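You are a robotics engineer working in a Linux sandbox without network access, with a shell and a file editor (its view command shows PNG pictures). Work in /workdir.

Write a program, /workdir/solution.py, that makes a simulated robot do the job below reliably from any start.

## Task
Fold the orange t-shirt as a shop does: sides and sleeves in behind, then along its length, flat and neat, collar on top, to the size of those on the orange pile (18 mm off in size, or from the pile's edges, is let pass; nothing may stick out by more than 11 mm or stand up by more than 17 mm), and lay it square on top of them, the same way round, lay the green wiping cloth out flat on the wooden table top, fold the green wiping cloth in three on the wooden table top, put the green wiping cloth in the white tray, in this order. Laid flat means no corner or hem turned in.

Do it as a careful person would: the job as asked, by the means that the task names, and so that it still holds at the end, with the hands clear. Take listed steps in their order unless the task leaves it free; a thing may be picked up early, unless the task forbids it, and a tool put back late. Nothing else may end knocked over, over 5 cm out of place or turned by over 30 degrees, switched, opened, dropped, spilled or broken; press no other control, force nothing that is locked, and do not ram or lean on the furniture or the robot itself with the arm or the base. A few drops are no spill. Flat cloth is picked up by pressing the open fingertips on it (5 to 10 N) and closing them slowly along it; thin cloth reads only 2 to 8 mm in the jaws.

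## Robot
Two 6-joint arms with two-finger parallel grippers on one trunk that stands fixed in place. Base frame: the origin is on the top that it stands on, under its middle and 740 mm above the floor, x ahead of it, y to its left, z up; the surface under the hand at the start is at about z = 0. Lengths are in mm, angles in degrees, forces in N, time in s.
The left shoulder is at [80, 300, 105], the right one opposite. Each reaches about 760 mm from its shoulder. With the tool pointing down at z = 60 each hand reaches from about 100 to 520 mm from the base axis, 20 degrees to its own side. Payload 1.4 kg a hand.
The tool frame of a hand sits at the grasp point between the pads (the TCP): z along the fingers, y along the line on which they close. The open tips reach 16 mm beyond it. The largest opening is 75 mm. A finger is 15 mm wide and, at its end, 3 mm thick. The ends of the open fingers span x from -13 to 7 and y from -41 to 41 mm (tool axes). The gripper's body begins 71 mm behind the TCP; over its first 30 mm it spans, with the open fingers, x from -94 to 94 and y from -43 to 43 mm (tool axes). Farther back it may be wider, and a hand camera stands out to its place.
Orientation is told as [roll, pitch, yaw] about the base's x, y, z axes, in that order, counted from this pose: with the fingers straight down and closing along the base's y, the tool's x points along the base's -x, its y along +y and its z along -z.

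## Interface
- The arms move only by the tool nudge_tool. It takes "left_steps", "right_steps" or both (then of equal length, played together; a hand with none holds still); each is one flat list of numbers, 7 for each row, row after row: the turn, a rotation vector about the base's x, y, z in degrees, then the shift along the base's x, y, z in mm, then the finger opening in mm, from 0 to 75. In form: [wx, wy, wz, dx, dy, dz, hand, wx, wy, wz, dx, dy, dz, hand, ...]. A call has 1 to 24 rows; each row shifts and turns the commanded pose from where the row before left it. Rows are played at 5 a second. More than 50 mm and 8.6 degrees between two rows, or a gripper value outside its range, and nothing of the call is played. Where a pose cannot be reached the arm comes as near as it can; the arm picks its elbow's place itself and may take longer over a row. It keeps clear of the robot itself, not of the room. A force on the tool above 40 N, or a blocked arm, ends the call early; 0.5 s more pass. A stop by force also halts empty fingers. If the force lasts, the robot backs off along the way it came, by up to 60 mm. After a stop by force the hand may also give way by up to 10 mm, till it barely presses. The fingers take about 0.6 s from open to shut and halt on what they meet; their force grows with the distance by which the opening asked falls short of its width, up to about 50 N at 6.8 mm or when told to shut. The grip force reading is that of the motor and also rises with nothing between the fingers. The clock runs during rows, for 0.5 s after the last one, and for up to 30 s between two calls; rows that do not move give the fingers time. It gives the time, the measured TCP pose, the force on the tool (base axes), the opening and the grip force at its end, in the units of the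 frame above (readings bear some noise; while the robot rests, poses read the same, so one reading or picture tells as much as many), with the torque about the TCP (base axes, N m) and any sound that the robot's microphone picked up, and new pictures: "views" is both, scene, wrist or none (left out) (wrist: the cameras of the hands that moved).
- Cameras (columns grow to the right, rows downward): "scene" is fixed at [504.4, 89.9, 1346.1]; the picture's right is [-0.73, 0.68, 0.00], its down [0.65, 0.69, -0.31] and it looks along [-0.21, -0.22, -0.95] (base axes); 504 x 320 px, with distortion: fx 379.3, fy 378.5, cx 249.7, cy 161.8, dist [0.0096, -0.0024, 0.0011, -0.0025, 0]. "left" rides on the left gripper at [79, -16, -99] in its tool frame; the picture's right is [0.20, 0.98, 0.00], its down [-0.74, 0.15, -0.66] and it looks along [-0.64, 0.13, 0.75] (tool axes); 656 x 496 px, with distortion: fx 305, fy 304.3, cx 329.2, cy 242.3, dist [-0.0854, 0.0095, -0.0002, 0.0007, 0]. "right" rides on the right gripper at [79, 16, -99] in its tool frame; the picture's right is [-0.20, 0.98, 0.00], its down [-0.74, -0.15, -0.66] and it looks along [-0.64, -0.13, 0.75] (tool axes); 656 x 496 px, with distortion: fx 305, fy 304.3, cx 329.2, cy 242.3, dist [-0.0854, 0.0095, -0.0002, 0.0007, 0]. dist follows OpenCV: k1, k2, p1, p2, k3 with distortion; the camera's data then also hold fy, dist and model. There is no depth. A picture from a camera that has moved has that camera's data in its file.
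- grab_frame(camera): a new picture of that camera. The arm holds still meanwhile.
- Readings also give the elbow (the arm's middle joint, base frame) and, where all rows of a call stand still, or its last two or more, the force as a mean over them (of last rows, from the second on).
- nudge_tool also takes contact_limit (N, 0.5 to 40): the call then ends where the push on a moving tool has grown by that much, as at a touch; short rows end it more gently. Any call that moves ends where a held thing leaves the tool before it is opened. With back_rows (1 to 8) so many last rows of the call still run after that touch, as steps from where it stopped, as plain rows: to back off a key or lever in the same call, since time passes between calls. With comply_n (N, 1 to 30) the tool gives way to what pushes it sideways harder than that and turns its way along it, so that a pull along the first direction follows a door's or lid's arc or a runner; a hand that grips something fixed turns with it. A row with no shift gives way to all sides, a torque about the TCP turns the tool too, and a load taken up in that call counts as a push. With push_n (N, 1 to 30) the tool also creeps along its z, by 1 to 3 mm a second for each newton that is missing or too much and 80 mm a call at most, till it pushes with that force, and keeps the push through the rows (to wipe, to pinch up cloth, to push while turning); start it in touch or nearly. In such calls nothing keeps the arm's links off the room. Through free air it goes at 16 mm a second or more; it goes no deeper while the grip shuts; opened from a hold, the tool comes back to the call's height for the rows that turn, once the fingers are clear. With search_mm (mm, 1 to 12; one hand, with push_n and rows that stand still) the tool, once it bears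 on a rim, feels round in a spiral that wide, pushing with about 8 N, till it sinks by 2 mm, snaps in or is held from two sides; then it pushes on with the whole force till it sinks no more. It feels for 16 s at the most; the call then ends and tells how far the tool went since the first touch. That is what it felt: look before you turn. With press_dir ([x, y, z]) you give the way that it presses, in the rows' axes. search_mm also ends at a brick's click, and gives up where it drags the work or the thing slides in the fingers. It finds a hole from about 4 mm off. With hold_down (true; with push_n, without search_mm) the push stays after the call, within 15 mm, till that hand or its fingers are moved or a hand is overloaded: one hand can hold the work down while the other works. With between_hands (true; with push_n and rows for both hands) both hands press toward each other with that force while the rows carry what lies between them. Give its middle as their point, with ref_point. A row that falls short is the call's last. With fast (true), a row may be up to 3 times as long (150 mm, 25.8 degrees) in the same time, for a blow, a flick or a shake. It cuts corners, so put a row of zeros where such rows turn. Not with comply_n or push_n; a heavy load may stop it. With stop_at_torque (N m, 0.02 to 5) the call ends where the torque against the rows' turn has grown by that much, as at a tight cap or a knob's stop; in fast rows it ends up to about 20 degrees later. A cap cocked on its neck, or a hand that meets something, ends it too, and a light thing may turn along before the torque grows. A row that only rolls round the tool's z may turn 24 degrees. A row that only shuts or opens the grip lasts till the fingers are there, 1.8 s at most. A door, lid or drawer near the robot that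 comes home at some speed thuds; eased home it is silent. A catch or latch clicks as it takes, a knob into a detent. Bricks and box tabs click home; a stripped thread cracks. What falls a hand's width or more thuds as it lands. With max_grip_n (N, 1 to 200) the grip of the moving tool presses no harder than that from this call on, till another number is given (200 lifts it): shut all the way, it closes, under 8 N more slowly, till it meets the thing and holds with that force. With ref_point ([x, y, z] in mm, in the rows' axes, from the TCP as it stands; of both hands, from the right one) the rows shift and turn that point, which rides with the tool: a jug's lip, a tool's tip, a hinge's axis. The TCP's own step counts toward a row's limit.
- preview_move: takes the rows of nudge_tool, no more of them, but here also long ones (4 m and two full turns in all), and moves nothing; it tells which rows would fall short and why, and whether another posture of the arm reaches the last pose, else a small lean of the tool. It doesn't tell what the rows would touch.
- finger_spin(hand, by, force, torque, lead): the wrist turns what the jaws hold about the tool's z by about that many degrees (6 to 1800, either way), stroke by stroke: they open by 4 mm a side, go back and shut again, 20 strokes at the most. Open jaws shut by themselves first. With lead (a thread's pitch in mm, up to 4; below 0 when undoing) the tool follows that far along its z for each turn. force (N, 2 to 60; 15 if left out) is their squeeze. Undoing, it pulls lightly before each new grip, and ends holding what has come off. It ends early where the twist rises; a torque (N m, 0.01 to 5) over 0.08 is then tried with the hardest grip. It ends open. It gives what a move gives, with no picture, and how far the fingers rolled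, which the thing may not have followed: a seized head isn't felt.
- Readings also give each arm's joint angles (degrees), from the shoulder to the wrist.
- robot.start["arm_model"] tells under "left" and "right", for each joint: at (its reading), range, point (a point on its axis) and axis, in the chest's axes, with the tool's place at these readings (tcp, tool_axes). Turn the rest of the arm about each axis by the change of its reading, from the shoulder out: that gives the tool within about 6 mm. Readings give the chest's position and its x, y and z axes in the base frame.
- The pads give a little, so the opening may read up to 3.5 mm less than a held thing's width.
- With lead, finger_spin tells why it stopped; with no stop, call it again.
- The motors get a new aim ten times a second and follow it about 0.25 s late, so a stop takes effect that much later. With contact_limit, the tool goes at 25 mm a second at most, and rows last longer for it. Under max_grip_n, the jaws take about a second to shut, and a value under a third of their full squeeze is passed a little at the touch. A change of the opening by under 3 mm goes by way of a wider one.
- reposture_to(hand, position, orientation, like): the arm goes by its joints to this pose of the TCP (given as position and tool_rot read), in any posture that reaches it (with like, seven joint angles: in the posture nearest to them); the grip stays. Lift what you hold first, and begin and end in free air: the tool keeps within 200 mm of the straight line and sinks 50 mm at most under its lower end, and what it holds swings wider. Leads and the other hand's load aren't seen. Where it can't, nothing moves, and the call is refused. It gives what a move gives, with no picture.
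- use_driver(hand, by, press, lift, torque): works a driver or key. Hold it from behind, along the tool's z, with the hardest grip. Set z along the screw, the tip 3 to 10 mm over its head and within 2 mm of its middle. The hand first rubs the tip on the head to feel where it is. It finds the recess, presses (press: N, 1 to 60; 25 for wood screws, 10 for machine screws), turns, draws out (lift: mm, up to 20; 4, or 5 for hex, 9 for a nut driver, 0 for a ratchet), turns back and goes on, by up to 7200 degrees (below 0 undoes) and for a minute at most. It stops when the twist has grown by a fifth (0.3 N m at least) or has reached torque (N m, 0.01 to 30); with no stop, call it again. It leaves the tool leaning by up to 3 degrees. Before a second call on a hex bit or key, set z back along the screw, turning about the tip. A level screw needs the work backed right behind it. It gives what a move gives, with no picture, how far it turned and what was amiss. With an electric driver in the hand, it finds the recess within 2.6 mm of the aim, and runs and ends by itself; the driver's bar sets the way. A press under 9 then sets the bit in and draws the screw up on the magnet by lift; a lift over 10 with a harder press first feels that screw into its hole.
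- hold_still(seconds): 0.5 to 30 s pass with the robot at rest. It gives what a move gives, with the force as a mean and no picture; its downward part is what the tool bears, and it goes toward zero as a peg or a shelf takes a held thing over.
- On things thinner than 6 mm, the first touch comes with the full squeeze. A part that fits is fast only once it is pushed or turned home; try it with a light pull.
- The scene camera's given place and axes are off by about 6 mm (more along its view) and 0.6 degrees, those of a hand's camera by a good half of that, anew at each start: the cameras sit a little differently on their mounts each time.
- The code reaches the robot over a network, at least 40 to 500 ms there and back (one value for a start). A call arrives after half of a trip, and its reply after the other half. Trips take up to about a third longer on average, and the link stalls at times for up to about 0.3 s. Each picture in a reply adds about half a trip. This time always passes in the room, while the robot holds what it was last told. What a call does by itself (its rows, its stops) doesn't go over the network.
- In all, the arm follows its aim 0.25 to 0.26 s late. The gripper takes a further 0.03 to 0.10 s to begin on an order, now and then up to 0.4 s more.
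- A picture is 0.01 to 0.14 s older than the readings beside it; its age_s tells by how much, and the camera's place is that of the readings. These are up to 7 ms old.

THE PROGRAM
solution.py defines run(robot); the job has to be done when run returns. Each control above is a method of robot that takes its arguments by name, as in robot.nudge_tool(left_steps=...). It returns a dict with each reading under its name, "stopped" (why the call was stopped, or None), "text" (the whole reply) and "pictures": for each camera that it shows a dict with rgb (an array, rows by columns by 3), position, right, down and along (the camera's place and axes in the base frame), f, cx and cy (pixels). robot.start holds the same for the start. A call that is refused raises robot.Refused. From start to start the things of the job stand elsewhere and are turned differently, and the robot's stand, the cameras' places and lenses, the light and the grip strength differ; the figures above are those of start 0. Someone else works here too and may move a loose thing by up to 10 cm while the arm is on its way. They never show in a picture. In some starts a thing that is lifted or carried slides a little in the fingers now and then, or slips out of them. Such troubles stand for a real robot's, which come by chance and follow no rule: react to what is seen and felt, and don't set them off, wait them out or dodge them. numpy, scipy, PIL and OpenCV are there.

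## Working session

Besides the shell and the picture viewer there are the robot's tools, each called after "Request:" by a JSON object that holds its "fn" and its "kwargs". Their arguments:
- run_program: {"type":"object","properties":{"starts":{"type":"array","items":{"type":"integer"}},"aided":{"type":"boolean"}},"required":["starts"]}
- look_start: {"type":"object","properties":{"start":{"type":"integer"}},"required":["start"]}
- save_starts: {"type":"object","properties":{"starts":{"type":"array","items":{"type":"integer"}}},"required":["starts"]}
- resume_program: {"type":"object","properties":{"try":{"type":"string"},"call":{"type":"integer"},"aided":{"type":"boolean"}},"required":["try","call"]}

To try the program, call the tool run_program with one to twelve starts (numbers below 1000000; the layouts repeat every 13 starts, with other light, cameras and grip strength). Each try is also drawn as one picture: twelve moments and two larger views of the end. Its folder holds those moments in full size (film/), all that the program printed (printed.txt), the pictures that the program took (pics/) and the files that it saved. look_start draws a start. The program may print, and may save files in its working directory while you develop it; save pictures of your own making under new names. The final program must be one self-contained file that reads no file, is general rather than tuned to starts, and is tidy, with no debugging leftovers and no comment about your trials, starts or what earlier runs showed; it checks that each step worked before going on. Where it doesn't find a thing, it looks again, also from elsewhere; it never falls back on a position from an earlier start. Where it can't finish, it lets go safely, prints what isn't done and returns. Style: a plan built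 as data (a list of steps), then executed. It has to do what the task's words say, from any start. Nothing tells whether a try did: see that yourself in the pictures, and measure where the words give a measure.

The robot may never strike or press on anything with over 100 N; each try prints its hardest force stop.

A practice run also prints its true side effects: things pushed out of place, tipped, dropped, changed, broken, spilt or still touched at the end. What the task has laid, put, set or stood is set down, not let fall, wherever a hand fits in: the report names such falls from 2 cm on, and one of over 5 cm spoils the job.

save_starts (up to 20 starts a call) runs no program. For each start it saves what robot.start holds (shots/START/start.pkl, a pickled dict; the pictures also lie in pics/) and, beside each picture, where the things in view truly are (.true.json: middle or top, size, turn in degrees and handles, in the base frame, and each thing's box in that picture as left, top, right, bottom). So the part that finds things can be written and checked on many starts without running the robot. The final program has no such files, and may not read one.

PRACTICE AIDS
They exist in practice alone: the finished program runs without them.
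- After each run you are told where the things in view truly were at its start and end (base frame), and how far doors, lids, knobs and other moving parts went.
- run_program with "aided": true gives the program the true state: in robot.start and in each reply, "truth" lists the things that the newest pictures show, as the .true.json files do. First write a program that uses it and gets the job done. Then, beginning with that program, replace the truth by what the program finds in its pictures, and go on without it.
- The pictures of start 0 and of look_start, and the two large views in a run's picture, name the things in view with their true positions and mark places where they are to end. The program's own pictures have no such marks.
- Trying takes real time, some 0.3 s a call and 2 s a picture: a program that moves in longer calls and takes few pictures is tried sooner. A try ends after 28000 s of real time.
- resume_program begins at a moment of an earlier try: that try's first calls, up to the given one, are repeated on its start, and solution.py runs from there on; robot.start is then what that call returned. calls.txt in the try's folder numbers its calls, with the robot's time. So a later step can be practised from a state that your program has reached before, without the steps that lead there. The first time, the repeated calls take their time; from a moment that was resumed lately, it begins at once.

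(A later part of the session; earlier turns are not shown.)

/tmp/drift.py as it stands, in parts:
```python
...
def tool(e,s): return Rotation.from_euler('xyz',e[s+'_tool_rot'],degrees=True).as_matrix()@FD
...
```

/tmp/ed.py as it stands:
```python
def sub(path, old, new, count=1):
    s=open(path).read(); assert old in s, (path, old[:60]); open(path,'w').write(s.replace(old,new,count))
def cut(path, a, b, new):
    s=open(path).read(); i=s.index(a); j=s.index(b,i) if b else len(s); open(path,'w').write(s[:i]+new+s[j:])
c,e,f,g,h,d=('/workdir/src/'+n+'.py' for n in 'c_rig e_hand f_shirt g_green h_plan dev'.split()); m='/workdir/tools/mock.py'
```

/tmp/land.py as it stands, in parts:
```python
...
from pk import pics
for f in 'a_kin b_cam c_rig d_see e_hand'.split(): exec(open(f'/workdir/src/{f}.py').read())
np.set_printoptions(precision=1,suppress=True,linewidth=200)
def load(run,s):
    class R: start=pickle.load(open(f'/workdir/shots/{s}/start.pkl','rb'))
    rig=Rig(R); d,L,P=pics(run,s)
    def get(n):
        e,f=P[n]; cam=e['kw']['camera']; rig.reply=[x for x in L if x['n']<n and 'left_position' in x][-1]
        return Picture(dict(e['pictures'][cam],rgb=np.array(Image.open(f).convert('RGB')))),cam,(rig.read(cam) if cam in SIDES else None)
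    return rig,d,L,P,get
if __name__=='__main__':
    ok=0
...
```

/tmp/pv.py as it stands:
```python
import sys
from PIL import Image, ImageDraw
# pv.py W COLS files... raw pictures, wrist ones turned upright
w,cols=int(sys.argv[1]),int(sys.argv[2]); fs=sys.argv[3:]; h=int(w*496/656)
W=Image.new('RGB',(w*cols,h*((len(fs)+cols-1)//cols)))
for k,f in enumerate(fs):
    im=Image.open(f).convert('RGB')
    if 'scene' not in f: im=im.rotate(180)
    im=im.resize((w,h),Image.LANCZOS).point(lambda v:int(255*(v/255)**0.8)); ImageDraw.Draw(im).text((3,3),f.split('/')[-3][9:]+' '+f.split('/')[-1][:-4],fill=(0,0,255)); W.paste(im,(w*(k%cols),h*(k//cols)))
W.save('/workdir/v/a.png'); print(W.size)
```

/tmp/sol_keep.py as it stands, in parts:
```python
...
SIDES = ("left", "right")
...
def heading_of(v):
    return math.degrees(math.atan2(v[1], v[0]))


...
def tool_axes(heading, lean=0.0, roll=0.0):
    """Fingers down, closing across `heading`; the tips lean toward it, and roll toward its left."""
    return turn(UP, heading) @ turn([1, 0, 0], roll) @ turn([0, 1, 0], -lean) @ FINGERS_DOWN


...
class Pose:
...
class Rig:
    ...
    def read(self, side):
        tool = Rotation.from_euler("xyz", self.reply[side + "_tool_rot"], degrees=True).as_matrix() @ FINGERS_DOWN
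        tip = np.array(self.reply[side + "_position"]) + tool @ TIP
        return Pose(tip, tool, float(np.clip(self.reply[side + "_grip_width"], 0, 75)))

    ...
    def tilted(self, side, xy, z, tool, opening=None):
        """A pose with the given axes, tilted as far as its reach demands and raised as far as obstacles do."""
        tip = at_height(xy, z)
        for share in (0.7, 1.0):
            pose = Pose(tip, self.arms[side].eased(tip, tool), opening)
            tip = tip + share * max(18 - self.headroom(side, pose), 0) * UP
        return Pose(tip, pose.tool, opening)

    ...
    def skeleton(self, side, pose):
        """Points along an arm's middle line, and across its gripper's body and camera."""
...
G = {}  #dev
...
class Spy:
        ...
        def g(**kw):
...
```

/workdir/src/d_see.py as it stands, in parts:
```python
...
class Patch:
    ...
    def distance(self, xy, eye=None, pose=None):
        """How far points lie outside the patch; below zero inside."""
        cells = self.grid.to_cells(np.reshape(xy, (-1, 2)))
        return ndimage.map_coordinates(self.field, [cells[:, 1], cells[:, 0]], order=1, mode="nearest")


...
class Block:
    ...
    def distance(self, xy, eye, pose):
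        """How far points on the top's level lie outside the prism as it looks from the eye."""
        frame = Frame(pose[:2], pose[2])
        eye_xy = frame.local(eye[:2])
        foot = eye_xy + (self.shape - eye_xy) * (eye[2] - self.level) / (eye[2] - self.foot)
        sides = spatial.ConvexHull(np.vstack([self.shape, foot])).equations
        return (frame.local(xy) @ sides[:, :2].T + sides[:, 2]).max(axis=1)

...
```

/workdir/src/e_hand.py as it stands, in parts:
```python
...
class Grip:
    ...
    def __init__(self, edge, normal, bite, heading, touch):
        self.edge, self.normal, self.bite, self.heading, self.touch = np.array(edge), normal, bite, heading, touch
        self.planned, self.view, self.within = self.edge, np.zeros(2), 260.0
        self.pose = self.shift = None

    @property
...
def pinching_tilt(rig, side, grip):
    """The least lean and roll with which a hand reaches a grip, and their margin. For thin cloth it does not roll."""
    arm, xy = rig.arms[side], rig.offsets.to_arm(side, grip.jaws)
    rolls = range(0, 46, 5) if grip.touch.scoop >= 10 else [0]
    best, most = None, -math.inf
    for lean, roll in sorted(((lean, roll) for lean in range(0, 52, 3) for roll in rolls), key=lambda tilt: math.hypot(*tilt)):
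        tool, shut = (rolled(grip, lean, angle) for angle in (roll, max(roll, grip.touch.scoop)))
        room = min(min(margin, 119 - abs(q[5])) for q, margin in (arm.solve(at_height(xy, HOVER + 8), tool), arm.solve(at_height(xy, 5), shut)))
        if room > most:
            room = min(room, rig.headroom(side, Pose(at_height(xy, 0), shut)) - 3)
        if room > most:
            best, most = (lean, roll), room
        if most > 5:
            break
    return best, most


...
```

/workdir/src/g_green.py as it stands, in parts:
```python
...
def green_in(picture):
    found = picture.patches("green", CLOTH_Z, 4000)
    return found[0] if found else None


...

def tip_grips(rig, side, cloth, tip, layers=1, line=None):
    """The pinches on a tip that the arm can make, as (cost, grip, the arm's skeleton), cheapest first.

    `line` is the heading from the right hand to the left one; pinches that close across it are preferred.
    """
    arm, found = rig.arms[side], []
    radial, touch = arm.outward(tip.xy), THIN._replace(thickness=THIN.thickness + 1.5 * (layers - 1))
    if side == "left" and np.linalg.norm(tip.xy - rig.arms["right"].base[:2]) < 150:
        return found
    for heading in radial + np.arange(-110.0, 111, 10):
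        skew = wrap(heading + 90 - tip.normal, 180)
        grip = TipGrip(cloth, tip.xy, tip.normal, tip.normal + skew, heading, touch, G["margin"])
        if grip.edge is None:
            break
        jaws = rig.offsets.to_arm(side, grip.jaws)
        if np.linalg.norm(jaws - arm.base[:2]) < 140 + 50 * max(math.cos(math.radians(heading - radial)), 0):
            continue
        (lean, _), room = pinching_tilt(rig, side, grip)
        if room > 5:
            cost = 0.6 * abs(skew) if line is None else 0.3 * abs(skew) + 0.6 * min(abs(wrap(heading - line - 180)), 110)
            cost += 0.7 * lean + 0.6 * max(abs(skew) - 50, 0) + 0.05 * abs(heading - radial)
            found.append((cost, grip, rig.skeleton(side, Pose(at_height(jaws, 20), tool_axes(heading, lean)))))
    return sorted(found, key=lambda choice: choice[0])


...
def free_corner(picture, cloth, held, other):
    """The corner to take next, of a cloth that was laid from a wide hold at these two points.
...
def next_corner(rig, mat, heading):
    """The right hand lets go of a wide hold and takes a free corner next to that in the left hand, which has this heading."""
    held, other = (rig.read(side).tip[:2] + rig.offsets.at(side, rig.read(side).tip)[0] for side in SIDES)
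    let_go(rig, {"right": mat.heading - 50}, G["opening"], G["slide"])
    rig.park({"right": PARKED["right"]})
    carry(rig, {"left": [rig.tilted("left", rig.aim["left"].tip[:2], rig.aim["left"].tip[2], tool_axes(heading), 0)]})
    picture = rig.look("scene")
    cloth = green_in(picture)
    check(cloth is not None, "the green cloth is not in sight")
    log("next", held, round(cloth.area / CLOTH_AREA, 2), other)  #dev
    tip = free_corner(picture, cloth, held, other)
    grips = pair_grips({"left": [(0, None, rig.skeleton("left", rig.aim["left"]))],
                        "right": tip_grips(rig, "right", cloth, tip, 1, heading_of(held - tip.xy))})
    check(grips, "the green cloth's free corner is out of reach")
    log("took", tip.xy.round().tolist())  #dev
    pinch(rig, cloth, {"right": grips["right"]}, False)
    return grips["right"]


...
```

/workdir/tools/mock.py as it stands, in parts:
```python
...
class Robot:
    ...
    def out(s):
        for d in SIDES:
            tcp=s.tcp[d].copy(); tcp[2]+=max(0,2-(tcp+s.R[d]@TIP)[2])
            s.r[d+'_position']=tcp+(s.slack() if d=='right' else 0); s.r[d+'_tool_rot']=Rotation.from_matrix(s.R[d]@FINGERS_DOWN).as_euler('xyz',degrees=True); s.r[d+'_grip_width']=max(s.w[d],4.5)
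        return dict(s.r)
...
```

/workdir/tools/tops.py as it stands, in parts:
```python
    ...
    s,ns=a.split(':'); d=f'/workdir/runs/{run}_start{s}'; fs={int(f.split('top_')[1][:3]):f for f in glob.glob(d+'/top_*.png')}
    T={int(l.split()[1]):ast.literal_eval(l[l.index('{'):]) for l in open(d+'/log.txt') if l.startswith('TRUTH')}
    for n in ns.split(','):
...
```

```bash
cd /workdir && cat src/d_see.py | sed -n 1,140p; cat > /tmp/an/reach.py <<'E'
exec(open('/tmp/land.py').read().split("if __name__")[0])
for f in 'f_shirt g_green'.split(): exec(open(f'/workdir/src/{f}.py').read())
import ast
log=lambda *a:None
def cases(run,starts):
    for s in starts:
        rig,d,L,P,get=load(run,s); T=open(d+'/log.txt').read().splitlines()
        for i,l in enumerate(T):
            if l.startswith('next'):
                n=int(T[i-1].split()[1]); v=[float(x) for x in re.findall(r'-?[\d.]+',l)]
                e=[x for x in L if x['n']==n][0]
                for sd in SIDES: rig.aim[sd]=Pose(*e['aim'][sd])
                yield s,n,rig,get,np.array(v[:2]),v[2],np.array(v[3:]),any('corner is out' in x for x in T[i:i+3]),ast.literal_eval(T[i-1][T[i-1].index('{'):])
if __name__=='__main__':
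  for s,n,rig,get,held,sp,other,bad,T in cases('024',[2,3,5,6,8,9,10]):
    if not bad: continue
    pic=get(n)[0]; cloth=green_in(pic); tip=free_corner(pic,cloth,held,other)
    R=tip_grips(rig,'right',cloth,tip,1,heading_of(held-tip.xy))
    a=rig.aim['left']; sk=rig.skeleton('left',a)
    gaps=[(round(g.heading),round(spatial.distance.cdist(sk,k).min())) for c,g,k in R]
    best=[]
    for h in range(-140,70,20):
        p=rig.tilted('left',a.tip[:2],a.tip[2],tool_axes(h),0); sk=rig.skeleton('left',p)
        best.append(round(max([spatial.distance.cdist(sk,k).min() for c,g,k in R],default=0)))
    print(s,n,tip.xy.round(),len(R),'lefthead',round(heading_of(a.tool[:,1])-90),sorted(gaps,key=lambda g:-g[1])[:3],best)
E
python3 /tmp/an/reach.py
```

```text
# ------------------------------------------------------------------ seeing

TABLE = Grid((-80, 820), (-820, 480), 2.0)
CLOTH_Z = 3.0
FINGER = [(x, y, z) for z, xs, ys in ((16, (4, -10), (0, 3)), (-55, (16, -42), (0, 26)), (-72, (16, -42), (0, 26)))
          for x in xs for y in ys]
GRIPPER_BODY = [(x, y, z) for x in (-40, 15) for y in (-52, 52) for z in (-72, -100)]


class Picture(Camera):
    """A camera's picture with its colours sorted: a score above zero means cloth of that colour."""

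    def __init__(self, picture):
        super().__init__(picture)
        smooth = cv2.GaussianBlur(self.rgb.astype(np.float32), (0, 0), 0.6)
        logs = np.log(smooth + 6)
        self.bright = smooth.max(axis=2)
        self.red, self.yellow = logs[..., 0] - logs[..., 1], logs[..., 1] - logs[..., 2]
        warm = self.red[(self.bright > 70) & (self.yellow > 0.2) & (self.red > 0.05)]
        split = 0.38
        for _ in range(4):
            low, high = warm[warm < split], warm[warm >= split]
            if min(len(low), len(high)) > 500:
                split = float(np.clip((np.median(low) + np.median(high)) / 2, 0.32, 0.44))
        lit = np.percentile(self.bright[self.yellow > 0.2], 70) if len(warm) else 150
        split = split + 0.28 * np.maximum(1 - self.bright / lit, 0)
        self.wood = (self.red > -0.2) & (self.red < split) & (self.yellow > 0.1) & (self.bright > 35)
        tone = np.median((self.red + self.yellow)[self.wood & (self.yellow > 0.22)]) if self.wood.any() else 0.5
        grey = np.minimum(0.62 * tone - self.red - self.yellow, self.red + 0.2)
        white = np.minimum(grey, self.bright / 80 - 1)
        orange = np.minimum(self.red - split, self.yellow - 0.25)
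        enclosed = cv2.morphologyEx(cv2.morphologyEx((orange > 0).astype(np.uint8), cv2.MORPH_OPEN, disc(1)), cv2.MORPH_CLOSE, disc(12))
        printed = ndimage.binary_fill_holes(enclosed) & (cv2.dilate((white > -0.2 * tone).astype(np.uint8), disc(3)) > 0)
        self.score = {"orange": np.where(printed, np.maximum(orange, 0.1), orange), "green": -0.2 - self.red,
                      "white": np.minimum(grey, self.bright / 35 - 1)}
        self.hidden = np.zeros(self.wood.shape, np.uint8)

    def hide_gripper(self, pose):
        """Marks what the fingers and the gripper's body cover in a hand camera's picture."""
        parts = [[(x, sign * (pose.opening / 2 + y), z) for x, y, z in FINGER] for sign in (1, -1)] + [GRIPPER_BODY]
        for part in parts:
            pixels = self.project(pose.tcp + np.array(part) @ pose.tool.T)
            cv2.fillConvexPoly(self.hidden, cv2.convexHull(pixels[pixels[:, 0] > -5000].astype(np.int32)), 1)
        self.hidden = cv2.dilate(self.hidden, disc(9))

    def mount_error(self, hand):
        """How far a hand camera sits from its given place, in the tool's axes, going by the fingertips; None if they are unclear."""
        normals, ends = [], []
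        for sign in (1, -1):
            end, inside = (hand.tcp + hand.tool @ [x, sign * (hand.opening / 2 + y), z] for x, y, z in ((5, 1.5, 16), (-6, 5, -8)))
            expected, seed = self.project([end, inside])
            col, row = seed.astype(int)
            dark = self.bright < 0.6 * self.bright[row, col] + 0.4 * np.percentile(self.bright[row - 45:row + 45, col - 45:col + 45], 75)
            labels = ndimage.label(cv2.morphologyEx(dark.astype(np.uint8), cv2.MORPH_OPEN, disc(2)))[0]
            finger = np.argwhere((labels == labels[row, col]) & dark)[:, ::-1]
            near = finger[np.linalg.norm(finger - expected, axis=1) < 32]
            if len(near) < 100:
                return None
            reach = near @ unit(expected - seed)
            tip = near[reach > reach.max() - 2].mean(axis=0)
            if np.mean(np.linalg.norm(finger - tip, axis=1) < 10) * len(finger) > 125:
                return None
            ray = unit(self.rays(tip)[0])
            normals.append(np.eye(3) - np.outer(ray, ray))
            ends.append(end)
        eye = np.linalg.solve(sum(normals), sum(normal @ end for normal, end in zip(normals, ends)))
        sound = np.linalg.norm(normals[0] @ (eye - ends[0])) < 0.5 and np.linalg.norm(eye - self.position) < 16
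        return (eye - self.position) @ hand.tool if sound else None

    def hide_arm(self, skeleton):
        radii = 55 * self.focal[0] / np.linalg.norm(skeleton - self.position, axis=1)
        for pixel, radius in zip(self.project(skeleton), radii):
            cv2.circle(self.hidden, (int(pixel[0]), int(pixel[1])), int(radius), 1, -1)

    def mapped(self, mask, level):
        """A mask of the picture on the table map, without what the robot hides."""
        return TABLE.draw(self, (mask & (self.hidden == 0)).astype(np.uint8), level, cv2.INTER_NEAREST) > 0

    def patches(self, colour, level, least_area, within=True):
        """The areas of that colour on the table map, largest first."""
        mask = ((TABLE.draw(self, self.score[colour], level) > 0) & within).astype(np.uint8)
        labels, _ = ndimage.label(cv2.morphologyEx(mask, cv2.MORPH_OPEN, disc(1)))
        areas = np.bincount(labels.ravel())[1:] * TABLE.cell ** 2
        return [Patch(labels == k + 1, colour, level) for k in np.argsort(-areas) if areas[k] >= least_area]

    def edge_pixels(self, colour):
        """Pixels where a thing of that colour borders on bare wood, and for each a point just inside it."""
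        cloth = cv2.morphologyEx(ndimage.binary_fill_holes(self.score[colour] > 0).astype(np.uint8), cv2.MORPH_OPEN, disc(2))
        wood = self.wood | ((colour == "green") & (self.red > 0.2) & (self.yellow > 0.1))
        wood = cv2.morphologyEx((wood & (cloth == 0)).astype(np.uint8), cv2.MORPH_OPEN, disc(2))
        dark = cv2.dilate(((self.bright < 40) & (self.red < 0.45) & (cloth == 0)).astype(np.uint8), disc(5)) * (colour != "green")
        rim = (cloth > cv2.erode(cloth, disc(1))) & (cv2.dilate(wood, disc(3)) > 0) & (dark == 0) & (self.hidden == 0)
        rows, cols = np.nonzero(rim)
        pixels, slopes = np.column_stack([cols, rows]).astype(float), np.gradient(cv2.GaussianBlur(cloth.astype(np.float32), (0, 0), 3))
        return pixels, pixels + 20 * np.column_stack([slope[rows, cols] for slope in slopes[::-1]])


def disc(radius):
    return cv2.getStructuringElement(cv2.MORPH_ELLIPSE, (2 * radius + 1, 2 * radius + 1))


class Patch:
    """A connected area on the table map."""

    pose = doubt = np.zeros(0)

    def __init__(self, mask, colour, level, grid=TABLE):
        self.mask, self.colour, self.level, self.grid = ndimage.binary_fill_holes(mask), colour, level, grid
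        rows, cols = np.nonzero(self.mask)
        self.points = grid.to_base(np.column_stack([cols, rows]))
        self.area = len(rows) * grid.cell ** 2
        self.centre = self.points.mean(axis=0)
        inside = self.mask.astype(np.uint8)
        contour = max(cv2.findContours(inside, cv2.RETR_EXTERNAL, cv2.CHAIN_APPROX_NONE)[0], key=len)
        self.outline = grid.to_base(contour[:, 0])
        inner, outer = (cv2.distanceTransform(m, cv2.DIST_L2, cv2.DIST_MASK_PRECISE) for m in (inside, 1 - inside))
        self.field = cv2.GaussianBlur(np.where(self.mask, 0.5 - inner, outer - 0.5).astype(float), (0, 0), 1.0) * grid.cell

    def hull(self):
        """The patch with its notches filled."""
        cells = cv2.convexHull(np.round(self.grid.to_cells(self.outline)).astype(np.int32))
        return Patch(cv2.fillConvexPoly(np.zeros(self.mask.shape, np.uint8), cells, 1) > 0, self.colour, self.level, self.grid)

    def bays(self):
        """The hollows of the outline: for each its depth, its innermost point and the two points between which it lies."""
        ends, count = np.sort(spatial.ConvexHull(self.outline).vertices), len(self.outline)
        for first, last in zip(ends, np.roll(ends, -1)):
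            shore = self.outline[(first + np.arange((last - first) % count + 1)) % count]
            depths = np.abs(Frame(shore[0], heading_of(shore[-1] - shore[0])).local(shore)[:, 1])
            yield depths.max(), shore[np.argmax(depths)], shore[[0, -1]]

    def outermost(self, heading):
        reach = self.outline @ along(heading)
        return self.outline[reach > reach.max() - 2].mean(axis=0)

    def distance(self, xy, eye=None, pose=None):
        """How far points lie outside the patch; below zero inside."""
        cells = self.grid.to_cells(np.reshape(xy, (-1, 2)))
2 131 [449. -93.] 23 lefthead -20 [(-2, 55), (-12, 55), (-22, 54)] [45, 46, 46, 45, 49, 55, 55, 54, 47, 34, 17]
2 161 [319. -65.] 23 lefthead -78 [(152, 75), (142, 71), (132, 67)] [66, 67, 69, 74, 81, 89, 80, 67, 69, 80, 84]
2 184 [ 308. -128.] 23 lefthead -78 [(-75, 109), (145, 104), (-65, 103)] [94, 94, 99, 108, 120, 127, 125, 105, 96, 100, 114]
2 214 [ 315. -107.] 23 lefthead -78 [(147, 87), (137, 82), (-73, 80)] [73, 72, 80, 86, 94, 104, 98, 79, 72, 79, 96]
2 236 [ 311. -125.] 23 lefthead -78 [(-75, 105), (145, 102), (-65, 99)] [89, 90, 95, 104, 115, 124, 121, 101, 93, 97, 112]
2 258 [306. -99.] 23 lefthead -78 [(149, 89), (139, 83), (-71, 82)] [78, 80, 82, 88, 96, 105, 101, 84, 81, 90, 101]
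2 281 [ 335. -119.] 23 lefthead -78 [(-77, 77), (-67, 72), (143, 68)] [61, 62, 67, 76, 88, 96, 95, 73, 62, 63, 79]
2 304 [342. -73.] 23 lefthead -78 [(149, 73), (139, 68), (129, 65)] [64, 63, 66, 72, 79, 86, 77, 59, 56, 68, 81]
2 326 [ 312. -127.] 23 lefthead -78 [(-75, 103), (145, 99), (-65, 96)] [87, 88, 93, 102, 113, 121, 118, 99, 90, 94, 110]
2 349 [ 307. -107.] 23 lefthead -78 [(148, 92), (-72, 87), (138, 86)] [81, 81, 85, 91, 99, 110, 104, 86, 81, 88, 105]
2 409 [ 433. -142.] 23 lefthead -111 [(-27, 91), (-17, 87), (-37, 82)] [89, 90, 90, 95, 100, 105, 106, 103, 90, 69, 52]
3 240 [ 386. -155.] 23 lefthead -9 [(-16, 91), (134, 90), (-6, 90)] [84, 82, 84, 91, 96, 107, 100, 82, 63, 54, 59]
3 261 [ 353. -156.] 23 lefthead -85 [(-74, 119), (-64, 115), (-84, 110)] [113, 114, 117, 119, 121, 119, 110, 92, 79, 78, 70]
3 323 [ 371. -124.] 23 lefthead -85 [(-81, 87), (-71, 83), (-61, 79)] [84, 84, 85, 88, 89, 83, 74, 58, 49, 51, 63]
5 340 [ 385. -141.] 23 lefthead -26 [(-44, 97), (-34, 94), (-54, 89)] [76, 74, 78, 82, 90, 100, 97, 85, 67, 51, 52]
6 345 [ 331. -143.] 23 lefthead -12 [(-30, 117), (140, 116), (130, 115)] [96, 97, 101, 110, 120, 124, 123, 105, 90, 86, 96]
8 37 [404. -95.] 23 lefthead -31 [(-49, 62), (-39, 62), (-29, 57)] [50, 48, 50, 53, 59, 62, 62, 53, 37, 17, 20]
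8 75 [ 320. -114.] 23 lefthead -78 [(-74, 88), (146, 87), (136, 82)] [73, 73, 78, 87, 98, 108, 105, 85, 77, 81, 98]
8 97 [ 322. -119.] 23 lefthead -78 [(-75, 92), (-65, 86), (145, 85)] [76, 77, 82, 91, 102, 110, 108, 88, 78, 80, 96]
8 119 [ 309. -133.] 23 lefthead -78 [(-76, 111), (-66, 105), (144, 104)] [96, 97, 102, 110, 122, 129, 126, 106, 97, 101, 115]
8 145 [ 317. -145.] 23 lefthead -78 [(-79, 115), (-69, 110), (-59, 103)] [99, 100, 105, 114, 126, 131, 129, 108, 96, 95, 105]
8 168 [ 312. -133.] 23 lefthead -78 [(-77, 108), (-67, 102), (143, 97)] [92, 93, 98, 107, 119, 126, 123, 103, 93, 94, 108]
8 190 [ 328. -133.] 23 lefthead -78 [(-78, 102), (-68, 96), (-58, 89)] [85, 87, 92, 101, 113, 119, 116, 96, 83, 82, 94]
8 212 [ 325. -124.] 23 lefthead -78 [(-76, 94), (-66, 88), (144, 85)] [78, 79, 84, 93, 104, 112, 110, 89, 79, 81, 96]
8 234 [ 316. -143.] 23 lefthead -78 [(-79, 115), (-69, 109), (-59, 103)] [99, 100, 105, 114, 126, 131, 129, 108, 96, 95, 105]
8 362 [ 325. -147.] 23 lefthead -78 [(-80, 116), (-70, 111), (-60, 104)] [100, 102, 107, 115, 127, 130, 128, 109, 97, 95, 105]
9 203 [ 416. -188.] 23 lefthead -23 [(-23, 115), (-13, 115), (-33, 112)] [97, 95, 98, 103, 109, 115, 115, 111, 95, 75, 60]
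10 69 [ 323. -155.] 23 lefthead -78 [(-81, 120), (-71, 116), (-61, 110)] [106, 107, 111, 119, 127, 134, 131, 114, 100, 95, 103]
10 100 [ 342. -171.] 23 lefthead -78 [(-65, 122), (-75, 117), (-55, 117)] [110, 112, 116, 122, 133, 139, 139, 124, 105, 95, 98]
10 123 [ 352. -151.] 23 lefthead -78 [(-73, 100), (-63, 96), (-53, 91)] [88, 88, 92, 99, 106, 114, 112, 101, 81, 71, 76]
10 259 [ 347. -160.] 23 lefthead -78 [(-74, 113), (-64, 108), (-84, 105)] [100, 101, 103, 113, 120, 128, 125, 111, 94, 86, 92]
10 282 [ 373. -130.] 23 lefthead -78 [(-72, 76), (-62, 73), (-52, 69)] [67, 67, 70, 76, 82, 89, 88, 79, 59, 45, 49]
10 304 [ 388. -150.] 23 lefthead -78 [(-55, 87), (-45, 83), (-65, 82)] [81, 81, 84, 87, 95, 100, 102, 93, 73, 56, 54]
10 368 [ 374. -156.] 23 lefthead -78 [(-65, 98), (-55, 94), (-75, 88)] [86, 87, 90, 97, 103, 114, 113, 102, 81, 67, 68]
```

```bash
cd /workdir && cp -r src old/src_024 && cat > /tmp/e1.py <<'E'
exec(open('/tmp/ed.py').read())
sub(e,"        self.pose = self.shift = None\n","        self.pose, self.shift, self.least_lean = None, None, 0\n")
sub(e,"for lean in range(0, 52, 3) for roll in rolls)","for lean in range(grip.least_lean, 52, 3) for roll in rolls)")
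sub(g,"def tip_grips(rig, side, cloth, tip, layers=1, line=None):","def tip_grips(rig, side, cloth, tip, layers=1, line=None, least_lean=0):")
sub(g,"""        if grip.edge is None:
            break
""","""        if grip.edge is None:
            break
        grip.least_lean = least_lean
""")
E
python3 /tmp/e1.py; cat > /tmp/an/reach2.py <<'E'
exec(open('/tmp/an/reach.py').read().split("if __name__=='__main__':\n  for")[0])
G['side']=8
for s,n,rig,get,held,sp,other,bad,T in cases('024',[2,3,5,6,8,9,10]):
    if not bad: continue
    pic=get(n)[0]; cloth=green_in(pic); tip=free_corner(pic,cloth,held,other)
    a=rig.aim['left']; out=[]
    for ll in (15,24,33):
        R=tip_grips(rig,'right',cloth,tip,1,heading_of(held-tip.xy),ll)
        for h in (None,-35):
            sk=rig.skeleton('left',a if h is None else rig.tilted('left',a.tip[:2],a.tip[2],tool_axes(h),0))
            ok=[(round(c),round(g.heading)) for c,g,k in R if spatial.distance.cdist(sk,k).min()>121]
            out.append((round(max([spatial.distance.cdist(sk,k).min() for c,g,k in R],default=0)),ok[:1]))
    print(s,n,tip.xy.round(),round(tip.normal),*[f'{a}{b[0] if b else ""}' for a,b in out])
E
python3 /tmp/an/reach2.py
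```

```text
2 131 [449. -93.] -199 46 40 77 70 88 88
2 161 [319. -65.] -200 65 86 90 111 118 136(82, 72)
2 184 [ 308. -128.] -200 101 127(82, 55) 131(86, 65) 157(76, 115) 163(88, 95) 185(83, 115)
2 214 [ 315. -107.] -200 77 102 108 133(82, 77) 139(89, 77) 160(84, 97)
2 236 [ 311. -125.] -201 99 125(84, 45) 130(88, 55) 156(79, 105) 162(88, 95) 183(83, 115)
2 258 [306. -99.] -200 84 108 114 139(80, 79) 145(87, 79) 165(82, 99)
2 281 [ 335. -119.] -200 68 94 100 125(86, 63) 131(93, 63) 156(85, 103)
2 304 [342. -73.] -200 49 74 80 105 111 133(85, 69)
2 326 [ 312. -127.] -200 95 120 126(86, 65) 152(80, 105) 158(88, 95) 181(83, 115)
2 349 [ 307. -107.] -200 84 109 114 139(80, 88) 146(89, 78) 165(81, 108)
2 409 [ 433. -142.] -199 72 90 103 122(88, 103) 133(92, 113) 142(92, 113)
3 240 [ 386. -155.] -208 107 94 116 125(87, 54) 126(92, 64) 153(89, 114)
3 261 [ 353. -156.] -209 92 111 122(86, 56) 143(83, 106) 152(89, 106) 173(89, 106)
3 323 [ 371. -124.] -209 55 76 84 106 116 137(89, 79)
5 340 [ 385. -141.] -200 96 90 125(93, 36) 118 145(90, 116) 149(90, 116)
6 345 [ 331. -143.] -200 133(74, 120) 122(86, 40) 147(81, 120) 152(81, 120) 157(87, 120) 182(87, 120)
8 37 [404. -95.] -200 44 41 74 72 103 103
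8 75 [ 320. -114.] -200 82 107 113 138(84, 86) 144(92, 66) 166(85, 106)
8 97 [ 322. -119.] -200 84 110 115 141(85, 85) 147(91, 85) 170(84, 115)
8 119 [ 309. -133.] -200 102 128(80, 74) 133(86, 74) 159(80, 114) 165(88, 104) 187(86, 124)
8 145 [ 317. -145.] -199 104 130(79, 71) 134(85, 71) 160(80, 121) 166(89, 111) 190(87, 121)
8 168 [ 312. -133.] -200 98 124(82, 53) 129(86, 63) 154(80, 113) 160(91, 93) 184(86, 123)
8 190 [ 328. -133.] -200 91 117 122(92, 42) 147(84, 102) 153(92, 72) 177(86, 122)
8 212 [ 325. -124.] -200 84 110 114 140(86, 74) 145(92, 74) 169(85, 114)
8 234 [ 316. -143.] -200 103 128(79, 71) 134(85, 71) 159(81, 121) 165(89, 111) 189(87, 121)
8 362 [ 325. -147.] -200 103 129(81, 60) 133(85, 70) 158(81, 120) 163(88, 120) 188(88, 120)
9 203 [ 416. -188.] -174 114 106 145(87, 97) 137(87, 97) 160(93, 97) 160(93, 97)
10 69 [ 323. -155.] -201 107 134(79, 69) 139(85, 69) 165(83, 119) 170(89, 119) 195(89, 119)
10 100 [ 342. -171.] -200 110 137(80, 65) 141(86, 65) 169(86, 65) 172(93, 65) 199(93, 65)
10 123 [ 352. -151.] -200 85 112 116 143(86, 67) 147(92, 67) 174(91, 117)
10 259 [ 347. -160.] -199 95 122(87, 36) 126(86, 66) 153(85, 116) 157(92, 116) 183(92, 116)
10 282 [ 373. -130.] -200 56 83 86 113 117 145(92, 68)
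10 304 [ 388. -150.] -200 66 94 96 124(89, 55) 126(93, 65) 154(93, 65)
10 368 [ 374. -156.] -200 77 105 108 135(86, 65) 139(93, 65) 166(93, 65)
```

```bash
cd /workdir && for s in 0 6 9 11 1; do echo $s; grep -E "^green " runs/024_start$s/log.txt | cut -d']' -f2,6- | cut -c1-60 | tr '\n' ';'; echo; done; python3 tools/tops.py 024 214 7 170,720,-520,10 0:73,93,110,130,146,162,178,194,210,226 6:151,168,184,200,216 11:213,229,245,262,278 1:271,286,302,318,334,350,367 9:276
```

```text
0
 0.28 [[86.0, -595.0] False; 1.01 [[275.0, -172.0] True; 0.91 [[272.0, -150.0] True; 0.88 [[312.0, -149.0] True; 0.93 [[284.0, -129.0] True; 0.93 [[291.0, -141.0] True; 0.95 [[282.0, -74.0] True; 1.02 [[282.0, -174.0] True; 0.94 [[291.0, -72.0] True; 0.93 [[297.0, -147.0] True; 0.94 [[298.0, -72.0] False; 0.8 [[332.0, -191.0] True; 0.92 [[299.0, -68.0] True; 0.87 [[314.0, -196.0] True; 0.94 [[304.0, -57.0] True;
6
 0.28 [[138.0, -558.0] False; 0.24 [[466.0, -212.0] False; 0.85 [[344.0, -139.0] True; 0.91 [[316.0, -145.0] True; 0.93 [[298.0, -169.0] True; 1.0 [[250.0, -162.0] True; 0.92 [[312.0, -85.0] True; 0.2 [[252.0, -151.0] False; 0.87 [[334.0, -139.0] True;
9
 0.25 [[42.0, -581.0] False; 0.71 [[380.0, -129.0] True; 0.93 [[303.0, -112.0] True; 0.15 [[290.0, -132.0] False; 0.41 [[488.0, -66.0] False; 0.49 [[427.0, -162.0] True; 0.91 [[310.0, -109.0] True; 0.92 [[302.0, -189.0] True; 0.8 [[262.0, -148.0] True; 0.73 [[298.0, -181.0] False;
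11
 0.29 [[118.0, -563.0] False; 0.25 [[191.0, -180.0] False; 0.44 [[374.0, -215.0] False; 0.58 [[370.0, -200.0] True; 0.76 [[277.0, -93.0] True; 0.92 [[307.0, -206.0] True; 0.99 [[252.0, -189.0] True; 0.94 [[289.0, -184.0] True; 1.01 [[288.0, -195.0] True; 0.13 [[269.0, -133.0] False;
1
 0.29 [[27.0, -573.0] False; 0.91 [[318.0, -127.0] True; 0.15 [[314.0, -101.0] False; 0.51 [[588.0, 39.0] False; 0.9 [[312.0, -172.0] True; 1.01 [[282.0, -129.0] True; 1.0 [[262.0, -153.0] True; 0.92 [[307.0, -158.0] True; 0.98 [[251.0, -156.0] True; 0.96 [[300.0, -113.0] True; 1.02 [[258.0, -171.0] True;
(1498, 888)
```

View /workdir/v/a.png

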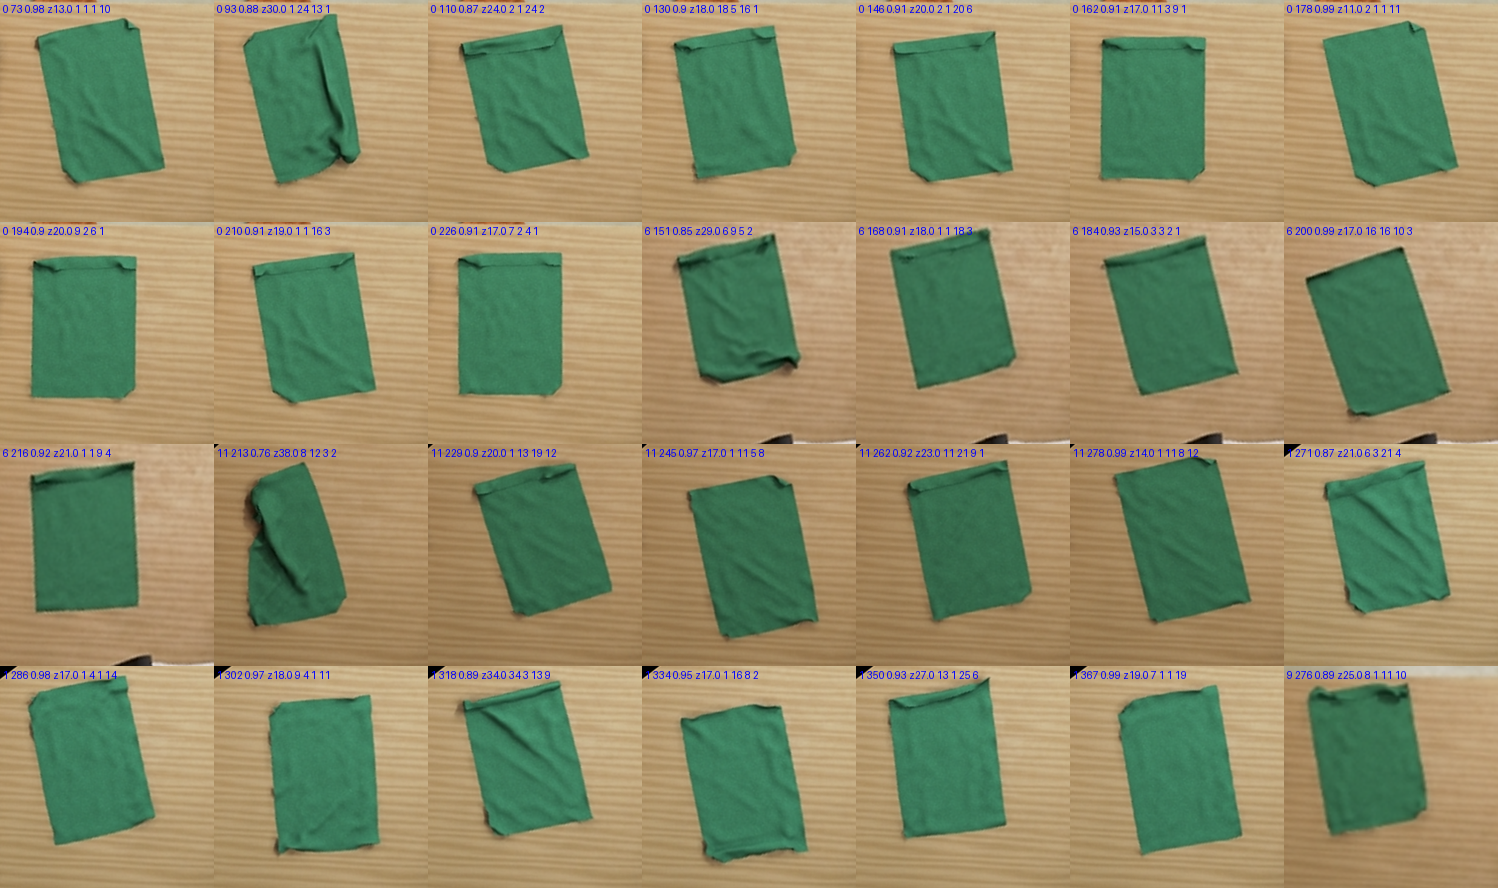

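```bash
cd /workdir && ls runs/024_start1 | grep -E "w_0(7|8|9)" | tr '\n' ' '; python3 /tmp/pv.py 310 6 $(for p in 1:0[789] 4:2[012] 5:1[012] 7:1[012] 9:0[89]; do s=${p%%:*}; n=${p##*:}; ls runs/024_start$s/w_${n}*_f{out,laid,freed}.png 2>/dev/null | sort; done); sed -n '/fold the green/,/STEP bring/p' runs/024_start1/log.txt | cut -c1-260 | head -30
```

```text
w_082_fout.png w_083_fout.png w_087_flaid.png w_088_flaid.png w_090_ffreed.png w_091_ffreed.png (1860, 1170)
STEP fold the green cloth in three call 72 t 120.9
 73 above    t=123.6 |l [ 248.3 -174.1   43.3] err[-5.6 -1.9 -6. ] rot[ 0.1  0.4 -0. ] F[-3.6  4.3 -2.2] w40.6 |r [ 295.3 -377.2   47. ] err[ 1.5 -3.   1. ] rot[-0.7 -0.5 -0.1] F[0.5 0.5 0.2] w41.5 
edge left TipGrip [ 243.7 -174.3] [ 243.8 -176. ] bite 32.0 head -78 tilt (15, 0) normal 192 fit 0.92 [10.5 11.7 -4.9  0.5  2.9  1.6]
edge right TipGrip [ 283.8 -377.5] [ 284. -380.] bite 31.0 head -72 tilt (0, 0) normal -162 fit 1.0 [ -1.5 -11.3  -1.5  -0.4   0.1  -0.6]
 77 press    t=127.0 |l [ 243.9 -184.7   14.6] err[  6.  -10.3  30. ] rot[-4.  -1.4 -0.1] F[ 1.5 -1.1  7.2] w42.1 |r [ 291.9 -365.8    1.8] err[ 3.6 -1.   5.1] rot[ 0.3 -1.  -0.2] F[-0.1  0.1  3.6] w41.5 
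 78 shut     t=129.4 |l [ 257.  -181.3   12.6] err[ -7.5 -16.4  34.4] rot[-4.6 -0.5 -0.7] F[-2.1 -0.9  7.7] w2.3 |r [ 309.5 -356.8    1.6] err[-2.9  2.   7. ] rot[ 0.5 -0.2  0.1] F[-2.7 -0.6  7.1] w2.2 
 79 held     t=130.2 |l [ 258.9 -181.7   15.6] err[-5.7 -0.5  1.1] rot[ 0.2  0.5 -0.4] F[-1.1  1.9 -0.1] w2.3 |r [ 311.4 -356.8    9.6] err[-3.6  2.4 -1.5] rot[0.3 0.5 0. ] F[-2.1  0.9 -1.7] w2.2 
lay slant 0 width 185 {'left': array([-78.,   4.]), 'right': array([-72.,  -2.])}
held at 34
 80 carry    t=134.8 |l [ 609.4 -103.3  116.2] err[-2.9 -3.3  8.7] rot[-1.1 -0.2 -0.9] F[-3.   3.2 -1. ] w2.3 |r [ 661.3 -282.9  110.3] err[-4.1  4.6  2.8] rot[0.5 0.3 0.9] F[-1.  -0.4 -1. ] w2.2 
TRUTH 81 134.8 {'centre': [593.0, -199.0, 28.0], 'top_z': 116.0, 'own_corners': [[593.0, -62.0, 11.0], [639.0, -303.0, 12.0], [659.0, -294.0, 112.0], [604.0, -82.0, 101.0]], 'lies_open': 0.39}
 84 carry    t=138.0 |l [ 516.6 -127.8   39.9] err[ 4.1 -6.  12.6] rot[-2.  -0.9 -0.6] F[ 0.1  0.3 -0.5] w2.3 |r [ 563.8 -304.8   21.6] err[-1.7  4.7 -5.6] rot[0.6 1.1 0.3] F[ 3.1 -0.3 -0.7] w2.1 
 85 settled  t=138.8 |l [ 510.2 -127.9   27. ] err[ 0.5 -5.5 -0.3] rot[-0.7  0.2 -0.8] F[ 2.6 -5.   0.5] w2.3 |r [ 563.8 -304.5   21.5] err[-2.4  4.8 -5.7] rot[0.7 1.1 0.4] F[ 0.3  1.1 -0.2] w2.1 
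 86 settled  t=139.6 |l [ 511.8 -127.3   28.3] err[-1.4 -5.6  1. ] rot[-0.9  0.  -0.7] F[-2.4  3.3 -1.4] w2.3 |r [ 563.9 -304.4   21.5] err[-2.9  4.7 -5.7] rot[0.7 1.1 0.4] F[-1.2  1.  -1. ] w2.1 
 89 free     t=142.2 |l [ 484.1 -107.    77.4] err[ 0.5  5.3 -4.9] rot[ 0.4  0.5 -0.4] F[ 0.8 -0.1  0.9] w23.8 |r [ 538.6 -328.2   71. ] err[ -5.3   1.8 -11.2] rot[ 0.3  1.5 -0.3] F[ 0.7 -0.9 -1.5] w24.1 
TRUTH 93 145.1 {'centre': [569.0, -203.0, 7.0], 'top_z': 43.0, 'own_corners': [[594.0, -60.0, 5.0], [642.0, -305.0, 12.0], [550.0, -319.0, 10.0], [497.0, -104.0, 24.0]], 'lies_open': 0.33}
oblong 0.33 30 [126.8   5.7] 10 129 258 [ 5.1 11.   9.5  8.7 19.6]
oblong 0.33 30 [126.8   5.7] 10 129 258 [ 5.1 11.   9.5  8.7 19.6]
oblong 0.33 30 [126.8   5.7] 10 129 258 [ 5.1 11.   9.5  8.7 19.6]
STEP bring the green cloth within reach of both hands call 93 t 145.1
```

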